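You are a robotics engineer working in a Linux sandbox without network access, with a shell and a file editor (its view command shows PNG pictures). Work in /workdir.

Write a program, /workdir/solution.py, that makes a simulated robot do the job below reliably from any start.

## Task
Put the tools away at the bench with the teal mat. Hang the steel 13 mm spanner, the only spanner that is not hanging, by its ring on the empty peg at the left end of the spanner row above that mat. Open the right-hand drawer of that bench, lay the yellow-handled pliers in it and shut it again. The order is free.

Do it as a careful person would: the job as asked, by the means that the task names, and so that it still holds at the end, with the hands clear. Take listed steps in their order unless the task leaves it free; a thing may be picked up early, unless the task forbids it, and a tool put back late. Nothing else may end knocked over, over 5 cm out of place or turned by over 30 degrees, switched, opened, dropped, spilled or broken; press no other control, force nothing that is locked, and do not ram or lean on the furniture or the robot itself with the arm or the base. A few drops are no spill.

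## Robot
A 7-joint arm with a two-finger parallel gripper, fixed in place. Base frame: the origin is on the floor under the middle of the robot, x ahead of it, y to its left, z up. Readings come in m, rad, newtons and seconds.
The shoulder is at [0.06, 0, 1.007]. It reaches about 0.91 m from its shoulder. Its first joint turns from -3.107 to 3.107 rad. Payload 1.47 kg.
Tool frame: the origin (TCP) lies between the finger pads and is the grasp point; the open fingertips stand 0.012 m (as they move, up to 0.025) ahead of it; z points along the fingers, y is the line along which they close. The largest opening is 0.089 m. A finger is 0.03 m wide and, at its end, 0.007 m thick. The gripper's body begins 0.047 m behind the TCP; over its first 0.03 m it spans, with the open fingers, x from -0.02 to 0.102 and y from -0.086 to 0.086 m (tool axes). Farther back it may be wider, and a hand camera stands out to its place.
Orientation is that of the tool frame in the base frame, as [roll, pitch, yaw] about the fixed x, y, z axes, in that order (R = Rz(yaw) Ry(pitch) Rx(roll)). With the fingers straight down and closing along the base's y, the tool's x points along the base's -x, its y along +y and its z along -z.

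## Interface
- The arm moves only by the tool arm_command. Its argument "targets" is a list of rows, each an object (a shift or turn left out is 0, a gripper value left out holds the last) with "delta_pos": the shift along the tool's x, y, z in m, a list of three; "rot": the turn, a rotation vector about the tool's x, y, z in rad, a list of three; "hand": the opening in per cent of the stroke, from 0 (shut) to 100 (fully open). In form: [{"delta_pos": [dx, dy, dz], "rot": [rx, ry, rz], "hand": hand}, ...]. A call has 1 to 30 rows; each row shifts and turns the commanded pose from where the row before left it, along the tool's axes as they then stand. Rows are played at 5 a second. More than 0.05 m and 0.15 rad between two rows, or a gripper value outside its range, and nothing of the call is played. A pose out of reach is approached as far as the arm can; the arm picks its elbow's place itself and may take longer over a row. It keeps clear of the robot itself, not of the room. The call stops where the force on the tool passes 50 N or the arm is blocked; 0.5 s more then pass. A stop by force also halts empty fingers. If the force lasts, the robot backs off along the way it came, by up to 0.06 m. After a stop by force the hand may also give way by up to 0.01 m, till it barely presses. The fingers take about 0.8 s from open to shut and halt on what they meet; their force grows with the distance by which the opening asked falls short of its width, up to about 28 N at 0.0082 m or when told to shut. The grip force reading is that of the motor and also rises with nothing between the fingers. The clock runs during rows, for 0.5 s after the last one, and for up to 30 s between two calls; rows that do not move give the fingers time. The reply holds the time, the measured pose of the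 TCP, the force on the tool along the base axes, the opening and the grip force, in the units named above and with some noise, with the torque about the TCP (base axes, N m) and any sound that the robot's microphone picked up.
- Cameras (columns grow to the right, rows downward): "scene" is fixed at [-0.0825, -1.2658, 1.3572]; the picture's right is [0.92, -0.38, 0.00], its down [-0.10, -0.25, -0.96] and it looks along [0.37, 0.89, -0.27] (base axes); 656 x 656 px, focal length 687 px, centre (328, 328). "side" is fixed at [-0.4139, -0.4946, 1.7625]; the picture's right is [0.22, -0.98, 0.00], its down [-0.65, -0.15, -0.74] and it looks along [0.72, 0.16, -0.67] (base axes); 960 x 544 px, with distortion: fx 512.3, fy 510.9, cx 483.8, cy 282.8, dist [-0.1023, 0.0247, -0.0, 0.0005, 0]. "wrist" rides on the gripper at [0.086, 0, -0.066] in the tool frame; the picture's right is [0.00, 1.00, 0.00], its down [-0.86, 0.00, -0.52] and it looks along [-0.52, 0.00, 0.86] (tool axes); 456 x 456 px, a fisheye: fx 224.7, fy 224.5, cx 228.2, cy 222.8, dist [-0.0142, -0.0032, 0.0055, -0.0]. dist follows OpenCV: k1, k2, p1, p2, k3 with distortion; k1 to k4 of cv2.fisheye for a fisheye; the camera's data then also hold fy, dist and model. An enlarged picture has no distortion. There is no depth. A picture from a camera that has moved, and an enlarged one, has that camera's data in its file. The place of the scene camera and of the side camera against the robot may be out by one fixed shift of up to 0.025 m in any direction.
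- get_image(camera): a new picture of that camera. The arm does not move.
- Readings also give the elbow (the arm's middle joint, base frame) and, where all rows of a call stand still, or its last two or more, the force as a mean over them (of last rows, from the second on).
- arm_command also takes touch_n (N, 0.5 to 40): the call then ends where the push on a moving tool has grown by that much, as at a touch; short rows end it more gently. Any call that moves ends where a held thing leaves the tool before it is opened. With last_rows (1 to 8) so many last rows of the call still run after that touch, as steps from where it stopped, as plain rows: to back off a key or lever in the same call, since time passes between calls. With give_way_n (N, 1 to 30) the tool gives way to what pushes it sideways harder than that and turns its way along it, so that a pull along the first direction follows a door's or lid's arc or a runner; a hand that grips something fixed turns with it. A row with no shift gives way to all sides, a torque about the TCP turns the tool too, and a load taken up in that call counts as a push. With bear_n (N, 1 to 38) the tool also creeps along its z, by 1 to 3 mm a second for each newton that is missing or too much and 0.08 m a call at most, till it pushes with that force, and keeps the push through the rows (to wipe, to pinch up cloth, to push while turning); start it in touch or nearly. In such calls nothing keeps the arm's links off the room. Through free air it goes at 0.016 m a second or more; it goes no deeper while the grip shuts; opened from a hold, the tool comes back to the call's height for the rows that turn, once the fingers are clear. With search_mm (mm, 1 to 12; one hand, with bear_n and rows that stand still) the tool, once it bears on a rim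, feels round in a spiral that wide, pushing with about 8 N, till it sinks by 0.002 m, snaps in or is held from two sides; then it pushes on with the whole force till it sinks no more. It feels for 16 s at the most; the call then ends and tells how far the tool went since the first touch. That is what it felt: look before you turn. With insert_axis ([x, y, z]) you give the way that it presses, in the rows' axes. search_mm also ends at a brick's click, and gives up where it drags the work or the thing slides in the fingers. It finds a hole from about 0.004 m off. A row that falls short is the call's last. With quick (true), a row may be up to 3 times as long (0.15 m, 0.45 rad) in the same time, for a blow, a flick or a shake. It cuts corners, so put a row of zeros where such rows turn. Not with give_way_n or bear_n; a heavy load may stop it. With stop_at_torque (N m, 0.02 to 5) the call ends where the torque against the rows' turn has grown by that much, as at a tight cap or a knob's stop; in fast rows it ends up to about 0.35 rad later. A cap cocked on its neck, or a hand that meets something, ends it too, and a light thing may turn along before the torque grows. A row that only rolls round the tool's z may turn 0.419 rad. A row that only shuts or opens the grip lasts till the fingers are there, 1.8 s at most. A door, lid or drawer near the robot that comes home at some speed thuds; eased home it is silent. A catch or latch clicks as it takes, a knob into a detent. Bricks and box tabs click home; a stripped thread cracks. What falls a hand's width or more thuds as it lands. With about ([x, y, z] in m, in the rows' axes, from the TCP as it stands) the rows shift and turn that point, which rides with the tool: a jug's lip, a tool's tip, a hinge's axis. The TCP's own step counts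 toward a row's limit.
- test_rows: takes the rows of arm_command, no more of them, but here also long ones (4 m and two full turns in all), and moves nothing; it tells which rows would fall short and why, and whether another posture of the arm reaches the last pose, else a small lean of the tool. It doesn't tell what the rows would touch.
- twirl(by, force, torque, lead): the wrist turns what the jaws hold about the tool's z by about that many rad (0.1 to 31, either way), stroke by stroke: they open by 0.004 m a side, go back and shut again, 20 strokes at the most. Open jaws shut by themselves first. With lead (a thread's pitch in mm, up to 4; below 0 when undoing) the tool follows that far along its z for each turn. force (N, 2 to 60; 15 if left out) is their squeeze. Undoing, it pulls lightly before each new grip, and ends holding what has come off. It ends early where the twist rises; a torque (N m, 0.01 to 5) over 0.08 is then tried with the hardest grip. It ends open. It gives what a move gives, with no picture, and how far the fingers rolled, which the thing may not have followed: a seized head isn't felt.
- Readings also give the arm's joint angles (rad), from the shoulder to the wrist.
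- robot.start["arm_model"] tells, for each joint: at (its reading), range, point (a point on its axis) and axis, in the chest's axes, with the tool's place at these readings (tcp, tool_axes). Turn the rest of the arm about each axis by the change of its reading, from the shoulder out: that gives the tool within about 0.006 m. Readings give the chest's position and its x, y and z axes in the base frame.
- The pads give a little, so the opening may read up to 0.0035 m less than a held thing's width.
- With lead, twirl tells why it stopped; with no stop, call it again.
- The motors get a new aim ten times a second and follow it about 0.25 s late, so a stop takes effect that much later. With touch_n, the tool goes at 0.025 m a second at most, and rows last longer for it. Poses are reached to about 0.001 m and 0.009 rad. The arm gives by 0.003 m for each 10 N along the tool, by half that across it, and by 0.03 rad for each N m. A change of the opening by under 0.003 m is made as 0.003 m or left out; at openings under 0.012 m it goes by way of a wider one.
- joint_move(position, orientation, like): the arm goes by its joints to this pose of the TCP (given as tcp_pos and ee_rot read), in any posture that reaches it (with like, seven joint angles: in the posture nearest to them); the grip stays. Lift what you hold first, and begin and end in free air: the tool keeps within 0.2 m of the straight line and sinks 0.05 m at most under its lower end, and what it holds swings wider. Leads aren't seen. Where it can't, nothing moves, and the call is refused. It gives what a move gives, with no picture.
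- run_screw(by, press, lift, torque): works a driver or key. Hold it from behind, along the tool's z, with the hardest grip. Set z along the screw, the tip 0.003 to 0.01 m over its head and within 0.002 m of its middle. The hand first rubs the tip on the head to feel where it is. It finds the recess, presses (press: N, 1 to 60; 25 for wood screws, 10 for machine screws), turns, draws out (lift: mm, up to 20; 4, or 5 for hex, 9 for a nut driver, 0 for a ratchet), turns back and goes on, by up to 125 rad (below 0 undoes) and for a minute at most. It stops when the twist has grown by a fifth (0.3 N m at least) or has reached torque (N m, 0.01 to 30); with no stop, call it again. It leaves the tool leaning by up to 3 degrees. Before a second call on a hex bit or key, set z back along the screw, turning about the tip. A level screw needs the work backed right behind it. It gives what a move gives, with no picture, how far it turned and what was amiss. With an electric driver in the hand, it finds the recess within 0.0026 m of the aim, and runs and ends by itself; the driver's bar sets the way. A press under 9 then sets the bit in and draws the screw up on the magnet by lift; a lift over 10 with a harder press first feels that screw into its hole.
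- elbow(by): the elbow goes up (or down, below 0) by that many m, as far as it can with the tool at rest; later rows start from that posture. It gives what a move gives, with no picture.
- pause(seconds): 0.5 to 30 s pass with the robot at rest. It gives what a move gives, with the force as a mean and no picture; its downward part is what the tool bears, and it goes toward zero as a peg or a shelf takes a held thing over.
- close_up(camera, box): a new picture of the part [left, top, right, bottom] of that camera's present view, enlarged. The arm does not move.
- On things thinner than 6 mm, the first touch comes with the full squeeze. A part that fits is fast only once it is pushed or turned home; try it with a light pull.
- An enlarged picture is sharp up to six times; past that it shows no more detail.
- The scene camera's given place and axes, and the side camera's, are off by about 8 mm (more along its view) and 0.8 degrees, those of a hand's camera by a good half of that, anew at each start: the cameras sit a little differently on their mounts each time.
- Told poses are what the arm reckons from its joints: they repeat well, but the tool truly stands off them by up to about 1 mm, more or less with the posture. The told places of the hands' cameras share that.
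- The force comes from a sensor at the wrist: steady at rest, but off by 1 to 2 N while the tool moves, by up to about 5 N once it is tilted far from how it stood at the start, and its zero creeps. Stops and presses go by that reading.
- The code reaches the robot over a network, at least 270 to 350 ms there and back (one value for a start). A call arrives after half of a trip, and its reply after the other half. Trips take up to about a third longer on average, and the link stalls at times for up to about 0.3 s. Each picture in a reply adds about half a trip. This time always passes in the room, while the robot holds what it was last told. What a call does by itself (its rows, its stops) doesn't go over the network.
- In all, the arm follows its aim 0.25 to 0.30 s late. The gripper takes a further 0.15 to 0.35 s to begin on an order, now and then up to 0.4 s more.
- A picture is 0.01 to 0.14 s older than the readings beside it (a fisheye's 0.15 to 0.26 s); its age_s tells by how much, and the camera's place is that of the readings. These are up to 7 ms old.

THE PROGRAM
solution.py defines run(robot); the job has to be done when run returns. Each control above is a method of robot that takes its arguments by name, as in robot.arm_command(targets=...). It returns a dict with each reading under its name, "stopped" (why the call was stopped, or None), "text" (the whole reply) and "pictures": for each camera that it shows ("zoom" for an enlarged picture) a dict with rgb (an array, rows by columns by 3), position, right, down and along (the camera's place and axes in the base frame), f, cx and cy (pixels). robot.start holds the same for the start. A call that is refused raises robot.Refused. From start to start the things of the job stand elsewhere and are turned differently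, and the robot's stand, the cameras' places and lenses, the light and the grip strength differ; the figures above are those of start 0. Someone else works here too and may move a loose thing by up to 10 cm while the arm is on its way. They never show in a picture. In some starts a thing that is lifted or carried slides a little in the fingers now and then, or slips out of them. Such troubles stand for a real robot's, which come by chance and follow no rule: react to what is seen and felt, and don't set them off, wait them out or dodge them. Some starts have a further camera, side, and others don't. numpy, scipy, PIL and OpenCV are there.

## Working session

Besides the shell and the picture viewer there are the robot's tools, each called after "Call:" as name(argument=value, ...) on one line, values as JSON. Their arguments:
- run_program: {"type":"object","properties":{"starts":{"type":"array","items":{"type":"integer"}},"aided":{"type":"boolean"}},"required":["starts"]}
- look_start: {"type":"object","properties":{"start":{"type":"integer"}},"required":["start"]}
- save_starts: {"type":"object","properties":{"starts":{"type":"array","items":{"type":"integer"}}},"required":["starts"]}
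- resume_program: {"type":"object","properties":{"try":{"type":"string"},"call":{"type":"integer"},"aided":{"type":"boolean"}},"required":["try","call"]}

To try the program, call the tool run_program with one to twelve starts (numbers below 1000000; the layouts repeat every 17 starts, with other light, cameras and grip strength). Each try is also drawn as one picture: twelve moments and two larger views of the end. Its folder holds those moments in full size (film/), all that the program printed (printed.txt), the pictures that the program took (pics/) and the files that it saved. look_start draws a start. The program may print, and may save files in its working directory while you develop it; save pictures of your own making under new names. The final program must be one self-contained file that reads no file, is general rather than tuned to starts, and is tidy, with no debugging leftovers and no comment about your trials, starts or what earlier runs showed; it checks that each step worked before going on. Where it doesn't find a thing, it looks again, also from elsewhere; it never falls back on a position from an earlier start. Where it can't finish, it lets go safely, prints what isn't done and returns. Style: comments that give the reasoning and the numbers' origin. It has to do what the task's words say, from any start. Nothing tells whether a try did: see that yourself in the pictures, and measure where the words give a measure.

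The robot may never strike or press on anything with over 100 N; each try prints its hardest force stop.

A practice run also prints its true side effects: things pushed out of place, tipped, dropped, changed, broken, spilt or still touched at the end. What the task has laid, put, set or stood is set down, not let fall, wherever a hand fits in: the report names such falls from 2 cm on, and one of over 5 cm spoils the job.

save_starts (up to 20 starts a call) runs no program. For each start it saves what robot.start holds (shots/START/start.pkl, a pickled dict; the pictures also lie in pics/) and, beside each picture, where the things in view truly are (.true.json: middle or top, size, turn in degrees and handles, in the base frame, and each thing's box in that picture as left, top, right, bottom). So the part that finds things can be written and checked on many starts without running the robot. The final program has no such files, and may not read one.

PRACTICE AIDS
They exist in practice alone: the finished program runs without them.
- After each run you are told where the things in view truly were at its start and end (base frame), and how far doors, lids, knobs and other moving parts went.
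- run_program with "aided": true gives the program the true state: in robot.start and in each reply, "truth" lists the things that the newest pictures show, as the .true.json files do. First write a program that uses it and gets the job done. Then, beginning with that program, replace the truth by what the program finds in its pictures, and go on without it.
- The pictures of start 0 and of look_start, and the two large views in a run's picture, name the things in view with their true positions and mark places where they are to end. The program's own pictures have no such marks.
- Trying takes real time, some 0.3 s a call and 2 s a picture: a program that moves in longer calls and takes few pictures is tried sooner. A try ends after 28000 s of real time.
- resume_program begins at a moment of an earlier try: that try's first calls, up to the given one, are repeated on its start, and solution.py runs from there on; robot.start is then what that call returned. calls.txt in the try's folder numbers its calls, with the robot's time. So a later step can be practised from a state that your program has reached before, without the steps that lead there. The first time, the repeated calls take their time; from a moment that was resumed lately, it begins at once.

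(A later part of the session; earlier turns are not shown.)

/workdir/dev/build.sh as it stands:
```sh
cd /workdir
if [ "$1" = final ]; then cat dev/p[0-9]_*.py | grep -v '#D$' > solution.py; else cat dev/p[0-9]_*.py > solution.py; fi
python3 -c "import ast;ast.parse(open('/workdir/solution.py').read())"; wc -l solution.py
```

```bash
cd /workdir && sh dev/build.sh && wc -l solution.py && cat dev/p7_job*
```

```text
1562 solution.py
1562 solution.py


class Job:
    """The steps of the job. Each raises Trouble if its own check fails, and can be begun again."""

    def __init__(self, robot):
        self.robot, self.arm = robot, Arm(robot)
        self.bench = self.mount = None
        self.tip = None         # the empty peg's tip
        self.held = None        # the Grasp on the tool that is in the hand
        self.data = {}  #D

    # ---- Looking

    def look(self):
        # A picture is older than the place told with it, so the arm has to stand still first.
        self.arm.rest()
        return View(self.robot.get_image(camera="wrist")["pictures"]["wrist"], self.mount)

    def close_up(self, place, half):
        """An enlarged wrist picture that reaches half pixels to each side of a place."""
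        view = self.look()
        column, row = np.clip(view.project(place), half, len(view.rgb) - half).astype(int).tolist()
        reply = self.robot.close_up(camera="wrist", box=[column - half, row - half, column + half, row + half])
        return View(reply["pictures"]["zoom"], self.mount)

    def look_at(self, target, direction, distance, sides):
        """Target, direction and the sides that the camera may be on are in the bench frame."""
        axes, target = self.bench.axes, self.bench.world(target)
        self.arm.travel([[viewpoint(target, axes @ direction, distance, axes @ side)] for side in sides], self.bench)
        return self.look()

    def first_views(self):
        """The start's pictures, best placed first; then the hand looks round, high over the furniture."""
        pictures = self.robot.start["pictures"]
        yield from (View(pictures[camera]) for camera in ("wrist", "side", "scene") if camera in pictures)
        arm, shoulder = self.arm, self.arm.kin.shoulder
        pos, rot = arm.aim
        for angle in (0, 0.5, 1.0, 1.5, 1.0, 0.5, 0, -0.5, -1.0):
            arm.glide(shoulder + turn(UP, angle) @ (pos - shoulder), turn(UP, angle) @ rot)
            yield self.look()

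    def survey(self):
        """Find the bench by its mat, then measure it and the wrist camera's mount."""
        shoulder = self.arm.kin.shoulder
        guesses = (rough_bench(view, shoulder, USUAL_BENCH_HEIGHT) for view in self.first_views())
        self.bench = self.bench or next(filter(None, guesses), None)
        if not self.bench:
            raise Trouble("no teal mat was seen")
        # The first look stands back, since a fixed camera may have put the mat 0.1 m wrong.
        view = self.look_at((0, 0, 0), (0.9, 0, -1), 0.4, [(1, 0, 0), (-1, 0, 0)])
        self.bench = rough_bench(view, shoulder, self.bench.origin[2]) or self.bench
        views = [view] + [self.look_at((0, 0, 0), direction, 0.33, sides) for direction, sides in (
            ((0.7, 0, -1), [(-1, 0, 0)]), ((0.45, -0.5, -1), [(0, 1, 0), (0, -1, 0)]),
            ((0.35, 0.45, -1), [(1, 0, 0)]))]
        fit = fit_bench([view.picture for view in views], self.bench)
        if not fit:
            raise Trouble("the mat's edges could not be measured")
        self.bench, self.mount = fit
        self.data["bench"] = self.bench.origin, self.bench.yaw, self.mount  #D

    def facing_board(self, lens):
        """The level pose that has the camera at that place of the bench frame."""
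        rot = tool_axes(self.bench.ahead, UP)
        return self.bench.world(lens) - rot @ LENS, rot

    def find_peg(self):
        arm, bench = self.arm, self.bench
        for back, height in ((-0.08, 0.33), (-0.05, 0.36), (-0.11, 0.30)):
            poses = [self.facing_board((back, y, height)) for y in (-0.07, 0.05)]
            arm.travel([poses], bench)
            first = self.look()
            arm.glide(*poses[1])
            near = next_peg([first, self.look()], bench)
            if near is None:
                continue
            # Three close-ups level with the tip, from so far off that the fingers stay clear of it.
            poses = [self.facing_board(bench.local(near) + (-0.125, y, 0)) for y in (0.06, 0, -0.05)]
            poses.append((poses[-1][0] + bench.axes @ (-0.1, 0, -0.06), poses[-1][1]))
            arm.travel([poses], bench)
            views = []
            for pose in poses[1:]:
                views.append(self.close_up(near, 35))
                arm.glide(*pose)
            tip = peg_tip(views, bench, near)
            if tip is not None:
                print("tip", bench.local(tip), bench.local(near))  #D
                return tip
        raise Trouble("the empty peg was not seen")

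    def find_tool(self, kind):
        """Look over the mat, then to its sides, its back and the open drawer for what may have fallen."""
        for target, slant in (((0, 0, 0), 0.4), ((0, 0.17, 0), 0.5), ((0, -0.17, 0), 0.6), ((0.1, 0, 0), 1.1)):
            view = self.look_at(target, (slant, 0, -1), 0.27, [(1, 0, 0), (0, 1, 0), (0, -1, 0)])
            lying = find_lying(view, self.arm.opening, self.bench, kind)
            if not lying and kind is Pliers:
                lying = self.pliers_in_drawer()
            if lying:
                return lying
        raise Trouble(f"no {kind.name} could be seen")

    # ---- Taking and laying

    def holding(self):
        return self.held is not None and abs(self.arm.opening - self.held.kind.width) < 0.003

    def touch_down(self, pos, push, step):
        """Lower the hand to a little under pos till it is pushed back; gives its height over pos."""
        self.arm.rest()
        self.arm.move(pos - 0.008 * UP, step=step, touch_n=push)
        return self.arm.pos[2] - pos[2]

    def go_over(self, kind, lying, missed):
        """Bring the hand high over the best grasp on a tool, and give that; None if there is none."""
        arm, bench = self.arm, self.bench
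        grasps = [Grasp(kind, lying, hold, lean, roll)
                  for hold in kind.holds for lean in kind.leans for roll in kind.rolls]
        poses = [(grasp.pos, grasp.rot) for grasp in grasps]
        # The boxes round the furniture are generous, and the way down ends at a touch.
        gaps = arm.planner.body_gap(poses, bench)
        possible = arm.planner.reachable(poses) & (gaps > -0.008)
        for grasp, gap in zip(grasps, gaps):
            grasp.cost += 10 * missed.count(grasp.hold[:2]) + 300 * max(0.005 - gap, 0)
        grasps = sorted((grasp for grasp, good in zip(grasps, possible) if good), key=lambda grasp: grasp.cost)[:8]
        if not grasps:
            return None
        ways = [way_down(grasp.pos, grasp.rot, bench, arm.kin.shoulder) for grasp in grasps]
        return grasps[arm.travel(ways, bench, extra=[grasp.cost for grasp in grasps])]

    def pick_up(self, kind):
        """Take a tool. It is looked at again twice on the way, since someone may move it meanwhile."""
        arm, bench = self.arm, self.bench
        lying, missed = None, []
        for _ in range(8):
            arm.grip(arm.STROKE)
            planned = lying or self.find_tool(kind)
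            in_drawer = planned.middle[2] < bench.origin[2] - 0.05
            grasp = self.go_over(kind, planned, missed)
            if not grasp:
                if in_drawer:
                    break
                self.rake(kind, planned)
                lying = None
                continue
            print(kind.name, "grasp", grasp.hold, grasp.tilts)  #D
            lying = find_lying(self.look(), arm.opening, bench, kind, in_drawer)
            if not lying or lying.moved_from(planned) > 0.008:
                continue
            grasp = Grasp(kind, lying, grasp.hold, *grasp.tilts)
            high, over, _ = way_down(grasp.pos, grasp.rot, bench, arm.kin.shoulder)
            arm.grip(Grasp.GAP)
            arm.follow([high, over], step=0.02, touch_n=6)
            # From so near, half of the tool may be hidden.
            lying = find_lying(self.look(), arm.opening, bench, kind, in_drawer, share=0.5)
            if lying and lying.moved_from(grasp.source) < 0.008:
                lying = None
                if not self.pinch(grasp):
                    missed.append(grasp.hold[:2])
                elif self.lift(high):
                    return
                self.held = None
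            arm.grip(Grasp.GAP)
            arm.follow([(arm.aim[0] + 0.012 * UP, arm.aim[1]), high])
        raise Trouble(f"the {kind.name} could not be picked up")

    def pinch(self, grasp):
        """Feel for the surface and shut the fingers just clear of it; tells whether they have the tool."""
        self.touch_down(grasp.pos, 3, 0.0015)
        print("touched", self.arm.pos[2] - grasp.pos[2])  #D
        self.arm.shift(0.0012 * UP)
        self.arm.grip(0)
        print("gripped", self.arm.opening)  #D
        self.held = grasp
        return self.holding()

    def lift(self, high):
        """Rise, gently at first; tells whether the tool came along."""
        arm = self.arm
        if not arm.shift(0.03 * UP, step=0.008):
            arm.move(*high, step=0.02)
        arm.rest()
        print("lifted", arm.opening, self.bench.local(arm.pos)[2], arm.force, arm.joints)  #D
        return self.holding()

    def rake(self, kind, lying):
        """Draw a tool that lies where no grasp fits towards the open mat, with the side of the shut fingers."""
        arm, bench = self.arm, self.bench
        span = np.arange(-0.12, 0.12, 0.004)
        choices = []
        # The goals lie towards the arm, but more than a tool's half length from the bench's edge.
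        for goal in bench.world([(-0.06, y, 0) for y in (-0.14, -0.05, 0.04, 0.13)]):
            inward, stroke = unit(goal - lying.middle), min(np.linalg.norm(goal - lying.middle), 0.09)
            # The fingers start in a free spot just behind a part of the tool, in line with its
            # middle if that can be, so that it turns little.
            spots = grid(np.zeros(3), inward, np.cross(UP, inward), span, span).reshape(-1, 3)
            free, ahead = (kind.outline(((spots + by * inward) @ lying.axes)[:, :2]) for by in (0, 0.024))
            for lean in (25, 40, 55):
                rot = tool_axes(-UP, -inward) @ turn([0, 1, 0], np.radians(lean))
                for spot in spots[(free > 0.012) & (np.abs(ahead) < 0.002)]:
                    pos = lying.middle + spot - rot @ (-FINGER_WIDTH / 2, 0, FINGER_REACH)
                    cost = lean / 1000 + abs(np.cross(spot, inward)[2]) + abs(bench.local(goal)[1] - 0.04) / 4 - stroke
                    choices.append((cost, (pos, rot), inward, stroke))
        poses = [choice[1] for choice in choices]
        possible = arm.planner.reachable(poses) & (arm.planner.body_gap(poses, bench) > 0.005)
        if not possible.any():
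            raise Trouble(f"the {kind.name} lay out of reach")
        _, (pos, rot), inward, stroke = choices[np.argmin(np.where(possible, [c[0] for c in choices], np.inf))]
        # A leaning finger overhangs the tool, so it comes down along its own length, to a touch.
        up = -rot[:, 2] / -rot[2, 2]
        arm.grip(0)
        arm.travel([[(place, rot) for place in (pos + 0.08 * up, pos, pos + stroke * inward)]], bench)
        arm.move(pos + 0.012 * up, step=0.01, touch_n=6)
        self.touch_down(pos, 3, 0.0015)
        print("raked", bench.local(lying.middle), bench.local(pos), np.degrees(np.arccos(-rot[2, 2])), bench.local(arm.pos))  #D
        arm.shift(0.0015 * UP)
        arm.shift(stroke * inward, step=0.005, touch_n=15)
        arm.shift(0.05 * up - 0.004 * inward, step=0.01)

    def lay_down(self, places):
        """Set the held tool down at the best of the (place, cost) pairs that leave the hand room."""
        arm, bench, grasp = self.arm, self.bench, self.held
        poses = [grasp.laying(place) for place, _ in places]
        gaps = arm.planner.body_gap(poses, bench)
        costs = np.array([cost for _, cost in places]) + 80 * np.maximum(0.025 - gaps, 0)
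        # The best place for each eighth of a turn, so that the wrist has a choice.
        choices = {}
        for k in np.argsort(costs):
            if gaps[k] > 0.005:
                choices.setdefault(int(places[k][0].yaw // (np.pi / 4)) % 8, k)
        if not choices:
            raise Trouble(f"the hand has no room to lay the {grasp.kind.name} down")
        choices = list(choices.values())
        # It comes straight down from 70 mm over the bench, where even a tilted tool clears the edge.
        ways = [[(poses[k][0] + (bench.origin[2] + 0.07 - places[k][0].middle[2]) * UP, poses[k][1]), poses[k]]
                for k in choices]
        high, (pos, _) = ways[arm.travel(ways, bench, grasp.load(), [costs[k] for k in choices])]
        if pos[2] + 0.07 < high[0][2] - 0.001:
            arm.glide(pos + 0.07 * UP, step=0.02)
        # A tool that has tilted in the fingers lands on one end; a firmer push turns it flat.
        for push in (5, 12, 20):
            height = self.touch_down(pos, push, 0.003)
            print("laid", bench.local(pos), height, arm.force, arm.opening)  #D
            if height < 0.003 or not self.holding():
                break
        landed = self.holding() and height < 0.012
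        if landed:
            arm.grip(Grasp.GAP)
            self.held = None
        arm.move(arm.aim[0] + 0.02 * UP, step=0.008)
        arm.move(*high)
        if not landed:
            raise Trouble(f"the {grasp.kind.name} did not come to lie flat")

    def let_go(self):
        """After trouble: put a tool that is still held back where it lay, and open the hand."""
        self.arm.rest()
        if self.holding():
            source = self.held.source
            self.lay_down([(Lying(source.middle + self.bench.axes @ (x, y, 0), source.yaw), 50 * np.hypot(x, y))
                           for x, y in ((0, 0), (-0.03, 0), (0, 0.03), (0, -0.03))])
        self.held = None

    # ---- The spanner

    # Places of the ring's middle (inward and up from the peg's tip) with its axis's tilt in degrees.
    # The hook slopes down from its tip, 8 mm in and 9 mm down, to a level shank 40 mm long. Tilted
    # by 20 degrees, the 8 mm thick ring has 2 mm of play all along that way, and the camera still
    # passes under the shelf's front board.
    SIGHTING = [(-0.06, -0.04, 20), (-0.022, -0.001, 15)]
    THREADING = [(-0.009, 0.0025, 20), (-0.002, 0.0, 20), (0.0085, -0.0078, 20), (0.028, -0.0087, 0)]

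    def ring_pose(self, ring, axis, inward, up, tilt):
        """The hand's pose that puts the ring (its middle and axis in the tool frame) at such a place."""
        through = turn(self.bench.left, np.radians(tilt)) @ self.bench.ahead
        rot = tool_axes(through, UP) @ tool_axes(axis, (1, 0, 0)).T
        return self.tip + inward * self.bench.ahead + up * UP - rot @ ring, rot

    def sight_ring(self, ring):
        """Measure the ring in the hand, where the spanner may have slid or tilted; also gives the view."""
        arm = self.arm
        view = self.close_up(arm.pos + arm.rot @ ring, 60)
        self.data.setdefault("rings", []).append((view.picture, arm.pos, arm.rot, self.held.pinch, ring))  #D
        seen = held_ring(view, arm.pos + arm.rot @ self.held.pinch, arm.pos + arm.rot @ ring, arm.rot[:, 1])
        if seen is None:
            raise Trouble("the spanner's ring was not seen in the hand")
        print("ring moved", arm.rot.T @ (seen[0] - arm.pos) - ring, arm.rot.T @ seen[1])  #D
        ring, axis = arm.rot.T @ (seen[0] - arm.pos), arm.rot.T @ seen[1]
        poses = [self.ring_pose(ring, axis, *place) for place in self.THREADING]
        if arm.planner.body_gap(poses, self.bench).min() < -0.008:
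            raise Trouble("the spanner has slid so far that the hand would meet the shelf")
        return ring, axis, view

    def thread(self, poses):
        """Pass the ring over the hook and lower it; tells whether the hook then carries it."""
        arm = self.arm
        arm.glide(*poses[0], step=0.01)
        passed = 1
        while passed < len(poses) and not arm.move(*poses[passed], step=0.002, swing=0.04, touch_n=5):
            passed += 1
        print("threaded", passed, arm.force)  #D
        if not self.holding():
            raise Trouble("the spanner slipped out at the peg")
        # Centred on the hook, the ring has 4.6 mm to sink before it is borne.
        level = arm.pos[2]  #D
        if passed == len(poses) and arm.shift(-0.011 * UP, step=0.001, touch_n=2.5):
            print("lowered", level - arm.pos[2])  #D
            return True
        # A ring that cannot be drawn back the way it came is caught on the hook.
        return bool(arm.follow(poses[passed - 1::-1], step=0.003, swing=0.05, touch_n=12))

    def carry_to_board(self, ring, axis):
        """Bring the spanner upright before the peg.

        It is kept low and level while it is turned, and raised over the open mat rather than
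        among the things at the board, where a falling tool could do harm.
        """
        arm, bench, grasp = self.arm, self.bench, self.held
        level = grasp.laying(Lying(bench.world([-0.04, bench.local(self.tip)[1], 0.06]), bench.yaw))
        upright = self.ring_pose(ring, axis, -0.16, *self.SIGHTING[0][1:])
        onward = [self.ring_pose(ring, axis, *place) for place in self.SIGHTING + self.THREADING + [(-0.03, -0.014, 0)]]
        # Where the arm does not reach the level pose, it joins the way up later.
        rise = [level, *between(*level, *upright, 1.0, 0.35)]
        chains = [rise[k:] + onward for k in range(len(rise))]
        chain = chains[arm.travel(chains, bench, grasp.load(), [1.5 * k for k in range(len(rise))])]
        print("joined", len(rise) + len(onward) - len(chain))  #D
        stopped = arm.follow(chain[1:1 - len(onward)], step=0.02, swing=0.1)
        if stopped:
            print("lost at", bench.local(arm.pos))  #D
            raise Trouble(f"the way up to the peg ended early ({stopped})")

    def hang(self):
        arm, bench, grasp = self.arm, self.bench, self.held
        ring, axis = grasp.middle + grasp.axes @ (RING_AT, 0, RING_THICKNESS / 2), -grasp.axes[:, 2]
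        self.carry_to_board(ring, axis)
        try:
            ring, axis, _ = self.sight_ring(ring)
            for _ in range(3):
                arm.glide(*self.ring_pose(ring, axis, *self.SIGHTING[1]), step=0.02)
                # Ring and hook in one picture: what the arm and the camera are off by drops out.
                ring, axis, view = self.sight_ring(ring)
                self.tip = tip_through_ring(view, bench, self.tip)
                if self.thread([self.ring_pose(ring, axis, *place) for place in self.THREADING]):
                    arm.grip(Grasp.GAP + 0.004)
                    self.held = None
                    return
            raise Trouble("the ring did not go over the peg")
        finally:
            # Straight back, then down and out from under the shelf.
            back = arm.aim[0] - 0.05 * bench.ahead
            arm.follow([(back, arm.aim[1]), (back + bench.axes @ (-0.04, 0, -0.04), arm.aim[1])], step=0.012)

    def spanner_hangs(self):
        """Whether the row of hanging spanners is seen to have a ring on the peg."""
        arm, bench = self.arm, self.bench
        x, y, z = bench.local(self.tip)
        arm.grip(arm.STROKE)
        for aside in (-0.05, 0.0):
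            arm.travel([[self.facing_board((-0.08, y + aside, 0.33))]], bench)
            rings = hanging_rings(self.look(), bench, x + 0.028)
            if any(np.linalg.norm(bench.local(ring)[1:] - (y, z - 0.014)) < 0.012 for ring in rings):
                return True
        return False

    def stow_spanner(self):
        # A spanner that slipped out at the peg may have stayed on it.
        if self.tip is not None and self.spanner_hangs():
            return
        self.tip = self.find_peg()
        self.pick_up(Spanner)
        self.hang()
        if not self.spanner_hangs():
            raise Trouble("the spanner was not seen on the peg")

    # ---- The drawer and the pliers

    # Far enough for the hand to pass the bench's edge; and 25 mm short of the runners' end.
    OPEN_BY, WIDE_OPEN = 0.225, 0.28

    def find_drawer(self):
        """See where the handle is; the first time, that is where it is with the drawer shut."""
        arm, bench, drawer = self.arm, self.bench, self.bench.drawer
        # A handle stands some 30 mm before the bench's edge, 0.12 m under its top.
        x, y, z = drawer.handle() if drawer else (-0.23, -0.11, -0.12)
        arm.grip(arm.STROKE)
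        for distance, depth in ((0.2, 0.02), (0.24, 0.12)):
            views = [self.look_at((x + Drawer.STANDOFF, y, z), (np.cos(slope), 0, -np.sin(slope)), distance,
                                  [(0, 0, 1), (0, 1, 0), (0, -1, 0)]) for slope in (0.65, 0.25)]
            self.data.setdefault("handle", []).append([view.picture for view in views])  #D
            handle = find_handle(views, bench, np.arange(x - depth, x + depth, 0.001))
            if handle is not None:
                bench.drawer = drawer or Drawer(handle)
                bench.drawer.pulled = bench.drawer.home[0] - handle[0]
                return
        raise Trouble("the drawer's handle was not seen")

    def slide_drawer(self, to):
        """Move the drawer by its handle till it is out by so much; 0 eases and presses it home."""
        arm, bench, drawer = self.arm, self.bench, self.bench.drawer
        handle, by = bench.world(drawer.handle()), (drawer.pulled - to) * bench.ahead
        ways, costs = [], []
        # Sloping down, the upper finger hooks behind the bar and the wrist keeps clear of the robot.
        for slope, cost in ((38, 0.0), (30, 0.5), (45, 0.5)):
            for side in (-1, 1):
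                rot = tool_axes(turn(bench.left, np.radians(slope)) @ bench.ahead, side * bench.left)
                # Any deeper, and the upper finger would touch the drawer's front.
                pos, back = handle - 0.012 * rot[:, 2], -0.055 * rot[:, 2]
                ways.append([(place, rot) for place in (pos + back, pos, pos + by, pos + by + back)])
                costs.append(cost)
        gap = Drawer.BAR + 0.016
        arm.grip(gap)
        way = ways[arm.travel(ways, bench, extra=costs)]
        arm.move(*way[1], step=0.01, touch_n=5)
        # Giving way lets the fingers centre the hand on the bar.
        arm.grip(0, give_way_n=3)

        def on_bar():
            return abs(arm.opening - Drawer.BAR) < 0.003

        start = arm.pos
        print("handle", arm.opening, arm.force, (arm.pos - way[1][0]) @ bench.axes)  #D
        if on_bar():
            # Slowly, so that nothing in the drawer slides or rolls.
            arm.shift(by if to else by - min(drawer.pulled, 0.012) * bench.ahead, step=0.01)
            print("slid", arm.force)  #D
            for push in () if to else (12, 25, 38):
                arm.move(start + by + 0.008 * bench.ahead, step=0.0015, touch_n=push)
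                print("home", push, np.dot(arm.pos - start - by, bench.ahead), arm.force)  #D
                if np.dot(arm.pos - start - by, bench.ahead) > -0.001:
                    break
        drawer.pulled += np.dot(start - arm.pos, bench.ahead)
        kept_hold = on_bar()
        arm.grip(gap)
        arm.shift(-0.055 * arm.rot[:, 2], step=0.015)
        if not kept_hold or abs(drawer.pulled - to) > 0.01:
            self.find_drawer()
            raise Trouble(f"the drawer stands {drawer.pulled:.3f} m out instead of {to:.3f}")

    def look_in_drawer(self):
        front, _, right, left = self.bench.drawer.area()
        self.arm.grip(self.arm.STROKE)
        return self.look_at((front + 0.1, (right + left) / 2, self.bench.drawer.floor), (0.2, 0, -1), 0.27,
                            [(1, 0, 0), (-1, 0, 0), (0, 1, 0), (0, -1, 0)])

    def pliers_in_drawer(self):
        view = self.look_in_drawer()
        return find_lying(view, self.arm.opening, self.bench, Pliers, in_drawer=True)

    def stow_pliers(self):
        if not self.bench.drawer:
            self.find_drawer()
        if self.bench.drawer.pulled < self.OPEN_BY - 0.02:
            self.slide_drawer(self.OPEN_BY)
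        view = self.look_in_drawer()
        self.data["drawer"] = view.picture, self.bench.drawer.home, self.bench.drawer.pulled  #D
        room = free_places(view, self.arm.opening, self.bench)
        if not room:
            raise Trouble("no free place was seen in the drawer")
        try:
            self.pick_up(Pliers)
        except Trouble:
            # They may have fallen into the back of the drawer, where the bench is in the way.
            if self.bench.drawer.pulled < self.WIDE_OPEN - 0.02:
                self.slide_drawer(self.WIDE_OPEN)
            raise
        self.lay_down(room)
        if not self.pliers_in_drawer():
            raise Trouble("the pliers were not seen lying in the drawer")

    def shut_drawer(self):
        drawer = self.bench.drawer
        # The hand feels the drawer home to 1 mm; two looks at the handle agree to 3 mm.
        if drawer and drawer.pulled > 0.005:
            self.slide_drawer(0.0)
            self.find_drawer()
            if drawer.pulled > 0.005:
                raise Trouble(f"the drawer stands {drawer.pulled:.3f} m out")


def attempt(job, step, tries):
    """Try a step till it works. Gives None, or else the last trouble."""
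    trouble = None
    for _ in range(tries):
        try:
            job.let_go()
            step()
            return None
        except (Trouble, job.robot.Refused) as error:
            trouble = error
            print(f"{step.__name__.replace('_', ' ')}: {trouble}")
    return trouble


def run(robot):
    import pickle  #D
    np.set_printoptions(precision=4, suppress=True, linewidth=200, legacy="1.25")  #D
    log = open("log.txt", "w")  #D
    global print  #D
    shown = print  #D
    print = lambda *a: (shown(*a, file=log, flush=True), ":" in str(a[0]) and shown(*a))  #D
    job = Job(robot)
    trouble = attempt(job, job.survey, 3)
    if trouble:
        print(f"Not done: the whole job, since {trouble}.")
        return
    # The pliers go first, which leaves the mat clear under the spanner's way. One tool may have
    # been in the other's way, so what has failed is tried again after the rest.
    undone = {"laying the pliers in the drawer": job.stow_pliers, "hanging the spanner": job.stow_spanner}
    troubles = {}
    for _ in range(2):
        for name, step in undone.items():
            troubles[name] = attempt(job, step, 3)
            troubles["shutting the drawer"] = attempt(job, job.shut_drawer, 3)
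        undone = {name: step for name, step in undone.items() if troubles[name]}
    troubles["setting down what the hand holds"] = attempt(job, job.let_go, 1)
    for name, trouble in troubles.items():
        if trouble:
            print(f"Not done: {name}, since {trouble}.")
    if not any(troubles.values()):
        print("Done: the spanner hangs on its peg and the pliers lie in the shut drawer.")
    pickle.dump(job.data, open("data.pkl", "wb"))  #D
```

Call:
run_program(starts=[29,32,33,34,35,36])

```text
start 29: the program ran to its end; ended at 286 s after 148 calls; force stops 0; side effects: none; picture: runs/010_start29/film.png
truly, at the start (base frame, m): spanner middle [-0.015, 0.639, 0.937], turned -57.0 degrees; first spanner peg top [0.054, 0.848, 1.31], turned 0.0 degrees; tool bench right drawer middle [0.23, 0.586, 0.803], slid to 0.0 (shut 0.0, open 0.306); pliers middle [0.204, 0.639, 0.938], turned 22.0 degrees
truly, at the end (base frame, m): spanner middle [0.053, 0.851, 1.219], turned -73.0 degrees; first spanner peg top [0.054, 0.848, 1.31], turned 0.0 degrees; tool bench right drawer middle [0.23, 0.586, 0.803], slid to 0.0 (shut 0.0, open 0.306); pliers middle [0.206, 0.569, 0.792], turned 91.0 degrees; spanner middle [0.101, 0.85, 1.223], turned 88.0 degrees; spanner middle [0.155, 0.85, 1.227], turned -180.0 degrees; screwdriver middle [-0.02, 0.848, 1.099], turned -159.0 degrees; spanner middle [0.205, 0.851, 1.231], turned -75.0 degrees; long-nose pliers middle [0.155, 0.851, 1.062], turned 0.0 degrees; craft mat middle [0.11, 0.662, 0.931], turned 0.0 degrees; tape measure middle [0.057, 0.846, 1.028], turned 0.0 degrees; screwdriver middle [-0.059, 0.848, 1.118], turned -161.0 degrees; spanner middle [0.253, 0.851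, 1.239], turned -99.0 degrees; screwdriver middle [-0.095, 0.848, 1.105], turned -57.0 degrees; spanner middle [0.306, 0.851, 1.243], turned -4.0 degrees; hex key set middle [0.317, 0.848, 1.059], turned 0.0 degrees
truly, parts that move: tool bench right drawer slides from 0 (shut) to 306 (open) mm: 0 at the start, 0 to 223.8 on the way, 0 at the end; tool case right latch turns from 0 (shut) to 70 (open) degrees: -0 at the start, -0 to -0 on the way, -0 at the end; tool case left latch turns from 0 (shut) to 70 (open) degrees: -0 at the start, -0 to -0 on the way, -0 at the end; microscope power button slides from 0 (shut) to 3 (open) mm: -0 at the start, -0 to -0 on the way, -0 at the end; tool case lid turns from 0 (shut) to 100 (open) degrees: -0 at the start, -0 to -0 on the way, -0 at the end; keyboard z key slides from 0 (shut) to 3 (open) mm: -0 at the start, -0 to -0 on the way, -0 at the end; keyboard x key slides from 0 (shut) to 3 (open) mm: -0 at the start, -0 to -0 on the way, -0 at the end; keyboard a key slides from 0 (shut) to 3 (open) mm: -0 at the start, -0 to -0 on the way, -0 at the end
Done: the spanner hangs on its peg and the pliers lie in the shut drawer.

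start 32: the program ran to its end; ended at 276 s after 148 calls; force stops 0; side effects: none; picture: runs/010_start32/film.png
truly, at the start (base frame, m): spanner middle [0.263, 0.588, 0.937], turned 55.0 degrees; first spanner peg top [0.304, 0.798, 1.31], turned 0.0 degrees; tool bench right drawer middle [0.48, 0.536, 0.803], slid to 0.0 (shut 0.0, open 0.306); pliers middle [0.442, 0.626, 0.938], turned 28.0 degrees
truly, at the end (base frame, m): spanner middle [0.303, 0.801, 1.219], turned -6.0 degrees; first spanner peg top [0.304, 0.798, 1.31], turned 0.0 degrees; tool bench right drawer middle [0.48, 0.536, 0.803], slid to 0.0002 (shut 0.0, open 0.306); pliers middle [0.457, 0.525, 0.792], turned 91.0 degrees; spanner middle [0.351, 0.8, 1.223], turned 88.0 degrees; spanner middle [0.405, 0.8, 1.227], turned -180.0 degrees; screwdriver middle [0.23, 0.798, 1.099], turned -159.0 degrees; spanner middle [0.455, 0.801, 1.231], turned -75.0 degrees; long-nose pliers middle [0.405, 0.801, 1.062], turned 0.0 degrees; craft mat middle [0.36, 0.612, 0.931], turned 0.0 degrees; tape measure middle [0.307, 0.796, 1.028], turned 0.0 degrees; screwdriver middle [0.191, 0.798, 1.118], turned -161.0 degrees; spanner middle [0.503, 0.801, 1.239], turned -99.0 degrees; screwdriver middle [0.155, 0.798, 1.105], turned -57.0 degrees; spanner middle [0.556, 0.801, 1.243], turned -4.0 degrees; hex key set middle [0.567, 0.798, 1.059], turned 0.0 degrees
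truly, parts that move: tool bench right drawer slides from 0 (shut) to 306 (open) mm: 0 at the start, 0 to 225 on the way, 0.2 at the end; tool bench left drawer slides from 0 (shut) to 306 (open) mm: 0 at the start, 0 to 0 on the way, 0 at the end; microscope power button slides from 0 (shut) to 3 (open) mm: -0 at the start, -0 to -0 on the way, -0 at the end; microscope focus dial turns from 0 (shut) to 140 (open) degrees: 0 at the start, 0 to 0 on the way, 0 at the end; tool case right latch turns from 0 (shut) to 70 (open) degrees: -0 at the start, -0 to -0 on the way, -0 at the end; tool case left latch turns from 0 (shut) to 70 (open) degrees: -0 at the start, -0 to -0 on the way, -0 at the end; tool case lid turns from 0 (shut) to 100 (open) degrees: -0 at the start, -0 to -0 on the way, -0 at the end
Done: the spanner hangs on its peg and the pliers lie in the shut drawer.

start 33: the program ran to its end; ended at 289 s after 145 calls; force stops 0; side effects: none; picture: runs/010_start33/film.png
truly, at the start (base frame, m): spanner middle [0.54, 0.18, 0.937], turned -123.0 degrees; first spanner peg top [0.743, 0.315, 1.31], turned -45.0 degrees; tool bench right drawer middle [0.683, 0.004, 0.803], slid to 0.0 (shut 0.0, open 0.306); pliers middle [0.697, 0.033, 0.938], turned -120.0 degrees; battery pack middle [0.619, 0.297, 1.47], turned -135.0 degrees; battery pack middle [0.53, 0.411, 1.47], turned -135.0 degrees; orbital sander switch middle [0.648, 0.269, 1.548], turned to -7.0 degrees (shut -7.0, open 7.0); orbital sander middle [0.619, 0.297, 1.571], turned -135.0 degrees; cordless drill middle [0.521, 0.419, 1.579], turned -135.0 degrees
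truly, at the end (base frame, m): spanner middle [0.746, 0.317, 1.219], turned -19.0 degrees; first spanner peg top [0.743, 0.315, 1.31], turned -45.0 degrees; tool bench right drawer middle [0.683, 0.004, 0.803], slid to 0.0 (shut 0.0, open 0.306); pliers middle [0.649, 0.005, 0.792], turned -104.0 degrees; spanner middle [0.779, 0.282, 1.223], turned 43.0 degrees; spanner middle [0.817, 0.245, 1.227], turned 135.0 degrees; screwdriver middle [0.692, 0.366, 1.099], turned 156.0 degrees; spanner middle [0.853, 0.209, 1.231], turned -120.0 degrees; long-nose pliers middle [0.817, 0.245, 1.062], turned -45.0 degrees; craft mat middle [0.652, 0.143, 0.931], turned -45.0 degrees; tape measure middle [0.744, 0.311, 1.028], turned -45.0 degrees; screwdriver middle [0.664, 0.394, 1.118], turned 154.0 degrees; spanner middle [0.887, 0.176, 1.239], turned -144.0 degrees; screwdriver middle [0.638, 0.42, 1.105], turned -102.0 degrees; spanner middle [0.925, 0.138, 1.243], turned -49.0 degrees; hex key set middle [0.93, 0.128, 1.059], turned -45.0 degrees
truly, parts that move: tool bench right drawer slides from 0 (shut) to 306 (open) mm: 0 at the start, 0 to 224.3 on the way, 0 at the end; orbital sander switch turns from -7 (shut) to 7 (open) degrees: -7 at the start, -7 to -7 on the way, -7 at the end; tyre inflator start button slides from 0 (shut) to 3 (open) mm: -0 at the start, -0 to -0 on the way, -0 at the end; tyre inflator pressure dial turns from 0 (shut) to 120 (open) degrees: 0 at the start, 0 to 0 on the way, 0 at the end; tool bench left drawer slides from 0 (shut) to 306 (open) mm: 0 at the start, 0 to 0 on the way, 0 at the end; microscope power button slides from 0 (shut) to 3 (open) mm: -0 at the start, -0 to -0 on the way, -0 at the end; tool case right latch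 turns from 0 (shut) to 70 (open) degrees: -0 at the start, -0 to -0 on the way, -0 at the end; tool case left latch turns from 0 (shut) to 70 (open) degrees: -0 at the start, -0 to -0 on the way, -0 at the end
Done: the spanner hangs on its peg and the pliers lie in the shut drawer.

start 34: the program ran to its end; ended at 576 s after 367 calls; force stops 0; side effects: none; picture: runs/010_start34/film.png
truly, at the start (base frame, m): spanner middle [0.566, -0.268, 0.937], turned -50.0 degrees; first spanner peg top [0.798, -0.304, 1.31], turned -90.0 degrees; tool bench right drawer middle [0.536, -0.48, 0.803], slid to 0.0 (shut 0.0, open 0.306); pliers middle [0.561, -0.51, 0.938], turned -77.0 degrees; battery pack middle [0.698, -0.228, 1.47], turned 180.0 degrees; battery pack middle [0.715, -0.085, 1.47], turned 180.0 degrees
truly, at the end (base frame, m): spanner middle [0.754, -0.306, 1.021], turned 5.0 degrees; first spanner peg top [0.798, -0.304, 1.31], turned -90.0 degrees; tool bench right drawer middle [0.536, -0.48, 0.803], slid to 0.0 (shut 0.0, open 0.306); pliers middle [0.509, -0.438, 0.792], turned 149.0 degrees; craft mat middle [0.612, -0.36, 0.931], turned -90.0 degrees; tweezers middle [0.79, -0.329, 0.933], turned -89.0 degrees; tape measure middle [0.799, -0.307, 1.028], turned -89.0 degrees; long-nose pliers middle [0.801, -0.405, 1.062], turned -90.0 degrees; multimeter middle [0.6, -0.05, 0.956], turned -82.0 degrees; hex key middle [0.798, -0.515, 0.932], turned 88.0 degrees; screwdriver middle [0.798, -0.231, 1.099], turned 111.0 degrees; hex key set middle [0.797, -0.567, 1.059], turned -90.0 degrees; pocket work light middle [0.632, -0.689, 0.954], turned -98.0 degrees; tool bench left drawer middle [0.536, -0.076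, 0.803], slid to 0.0 (shut 0.0, open 0.306); spanner middle [0.8, -0.351, 1.223], turned -2.0 degrees; screwdriver middle [0.798, -0.191, 1.118], turned 109.0 degrees
truly, parts that move: tool bench right drawer slides from 0 (shut) to 306 (open) mm: 0 at the start, 0 to 223.6 on the way, 0 at the end; orbital sander switch turns from -7 (shut) to 7 (open) degrees: -7 at the start, -7 to -7 on the way, -7 at the end; tyre inflator start button slides from 0 (shut) to 3 (open) mm: -0 at the start, -0 to -0 on the way, -0 at the end; tyre inflator pressure dial turns from 0 (shut) to 120 (open) degrees: 0 at the start, 0 to 0 on the way, 0 at the end; tool bench left drawer slides from 0 (shut) to 306 (open) mm: 0 at the start, 0 to 0 on the way, 0 at the end; microscope power button slides from 0 (shut) to 3 (open) mm: -0 at the start, -0 to -0 on the way, -0 at the end; tool case right latch turns from 0 (shut) to 70 (open) degrees: -0 at the start, -0 to -0 on the way, -0 at the end; tool case left latch turns from 0 (shut) to 70 (open) degrees: -0 at the start, -0 to -0 on the way, -0 at the end
stow spanner: a move through free air ended early (stopped in row 4: the held thing left the tool; the commanded pose is now the measured one)
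stow spanner: no spanner could be seen
stow spanner: no spanner could be seen
stow spanner: no spanner could be seen
stow spanner: no spanner could be seen
stow spanner: no spanner could be seen
Not done: hanging the spanner, since no spanner could be seen.

start 35: the program ran to its end; ended at 360 s after 195 calls; force stops 0; side effects: none; picture: runs/010_start35/film.png
truly, at the start (base frame, m): spanner middle [0.356, 0.527, 0.937], turned 102.0 degrees; first spanner peg top [0.354, 0.748, 1.31], turned 0.0 degrees; tool bench right drawer middle [0.53, 0.486, 0.803], slid to 0.0 (shut 0.0, open 0.306); pliers middle [0.487, 0.568, 0.938], turned -53.0 degrees
truly, at the end (base frame, m): spanner middle [0.354, 0.753, 1.219], turned -124.0 degrees; first spanner peg top [0.354, 0.748, 1.31], turned 0.0 degrees; tool bench right drawer middle [0.53, 0.486, 0.803], slid to 0.0003 (shut 0.0, open 0.306); pliers middle [0.505, 0.467, 0.792], turned -59.0 degrees; spanner middle [0.401, 0.75, 1.223], turned 88.0 degrees; spanner middle [0.455, 0.75, 1.227], turned -180.0 degrees; screwdriver middle [0.28, 0.748, 1.099], turned -159.0 degrees; spanner middle [0.505, 0.751, 1.231], turned -75.0 degrees; long-nose pliers middle [0.455, 0.751, 1.062], turned 0.0 degrees; craft mat middle [0.41, 0.562, 0.931], turned 0.0 degrees; tape measure middle [0.357, 0.746, 1.028], turned 0.0 degrees; screwdriver middle [0.241, 0.748, 1.118], turned -161.0 degrees; spanner middle [0.553, 0.751, 1.239], turned -99.0 degrees; screwdriver middle [0.205, 0.748, 1.105], turned -57.0 degrees; spanner middle [0.606, 0.751, 1.243], turned -4.0 degrees; hex key set middle [0.617, 0.748, 1.059], turned 0.0 degrees
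truly, parts that move: tool bench right drawer slides from 0 (shut) to 306 (open) mm: 0 at the start, 0 to 224.1 on the way, 0.3 at the end; tool bench left drawer slides from 0 (shut) to 306 (open) mm: 0 at the start, 0 to 0 on the way, 0 at the end; microscope power button slides from 0 (shut) to 3 (open) mm: -0 at the start, -0 to -0 on the way, -0 at the end; tool case right latch turns from 0 (shut) to 70 (open) degrees: -0 at the start, -0 to -0 on the way, -0 at the end; tool case left latch turns from 0 (shut) to 70 (open) degrees: -0 at the start, -0 to -0 on the way, -0 at the end; tool case lid turns from 0 (shut) to 100 (open) degrees: -0 at the start, -0 to -0 on the way, -0 at the end; power board power switch turns from -7 (shut) to 7 (open) degrees: 7 at the start, 7 to 7 on the way, 7 at the end
stow spanner: the way up to the peg ended early (stopped in row 6: the held thing left the tool; the commanded pose is now the measured one)
Done: the spanner hangs on its peg and the pliers lie in the shut drawer.

start 36: the program ran to its end; ended at 427 s after 222 calls; force stops 0; side effects: none; picture: runs/010_start36/film.png
truly, at the start (base frame, m): spanner middle [0.292, 0.582, 0.937], turned -31.0 degrees; first spanner peg top [0.304, 0.798, 1.31], turned 0.0 degrees; tool bench right drawer middle [0.48, 0.536, 0.803], slid to 0.0 (shut 0.0, open 0.306); pliers middle [0.512, 0.581, 0.938], turned -6.0 degrees
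truly, at the end (base frame, m): spanner middle [0.304, 0.802, 1.219], turned -127.0 degrees; first spanner peg top [0.304, 0.798, 1.31], turned 0.0 degrees; tool bench right drawer middle [0.48, 0.536, 0.803], slid to 0.0002 (shut 0.0, open 0.306); pliers middle [0.455, 0.516, 0.792], turned 91.0 degrees; spanner middle [0.351, 0.8, 1.223], turned 88.0 degrees; spanner middle [0.405, 0.8, 1.227], turned -180.0 degrees; spanner middle [0.455, 0.801, 1.231], turned -75.0 degrees; screwdriver middle [0.23, 0.798, 1.099], turned -159.0 degrees; long-nose pliers middle [0.405, 0.801, 1.062], turned 0.0 degrees; craft mat middle [0.36, 0.612, 0.931], turned 0.0 degrees; tape measure middle [0.307, 0.796, 1.028], turned 0.0 degrees; screwdriver middle [0.191, 0.798, 1.118], turned -161.0 degrees; spanner middle [0.503, 0.801, 1.239], turned -99.0 degrees; screwdriver middle [0.155, 0.798, 1.105], turned -57.0 degrees; spanner middle [0.556, 0.801, 1.243], turned -4.0 degrees; hex key set middle [0.567, 0.798, 1.059], turned 0.0 degrees
truly, parts that move: tool bench right drawer slides from 0 (shut) to 306 (open) mm: 0 at the start, 0 to 225.2 on the way, 0.2 at the end; tool bench left drawer slides from 0 (shut) to 306 (open) mm: 0 at the start, 0 to 0 on the way, 0 at the end; microscope power button slides from 0 (shut) to 3 (open) mm: -0 at the start, -0 to -0 on the way, -0 at the end; tool case right latch turns from 0 (shut) to 70 (open) degrees: -0 at the start, -0 to -0 on the way, -0 at the end; tool case left latch turns from 0 (shut) to 70 (open) degrees: -0 at the start, -0 to -0 on the way, -0 at the end; tool case lid turns from 0 (shut) to 100 (open) degrees: -0 at the start, -0 to -0 on the way, -0 at the end
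Done: the spanner hangs on its peg and the pliers lie in the shut drawer.
```

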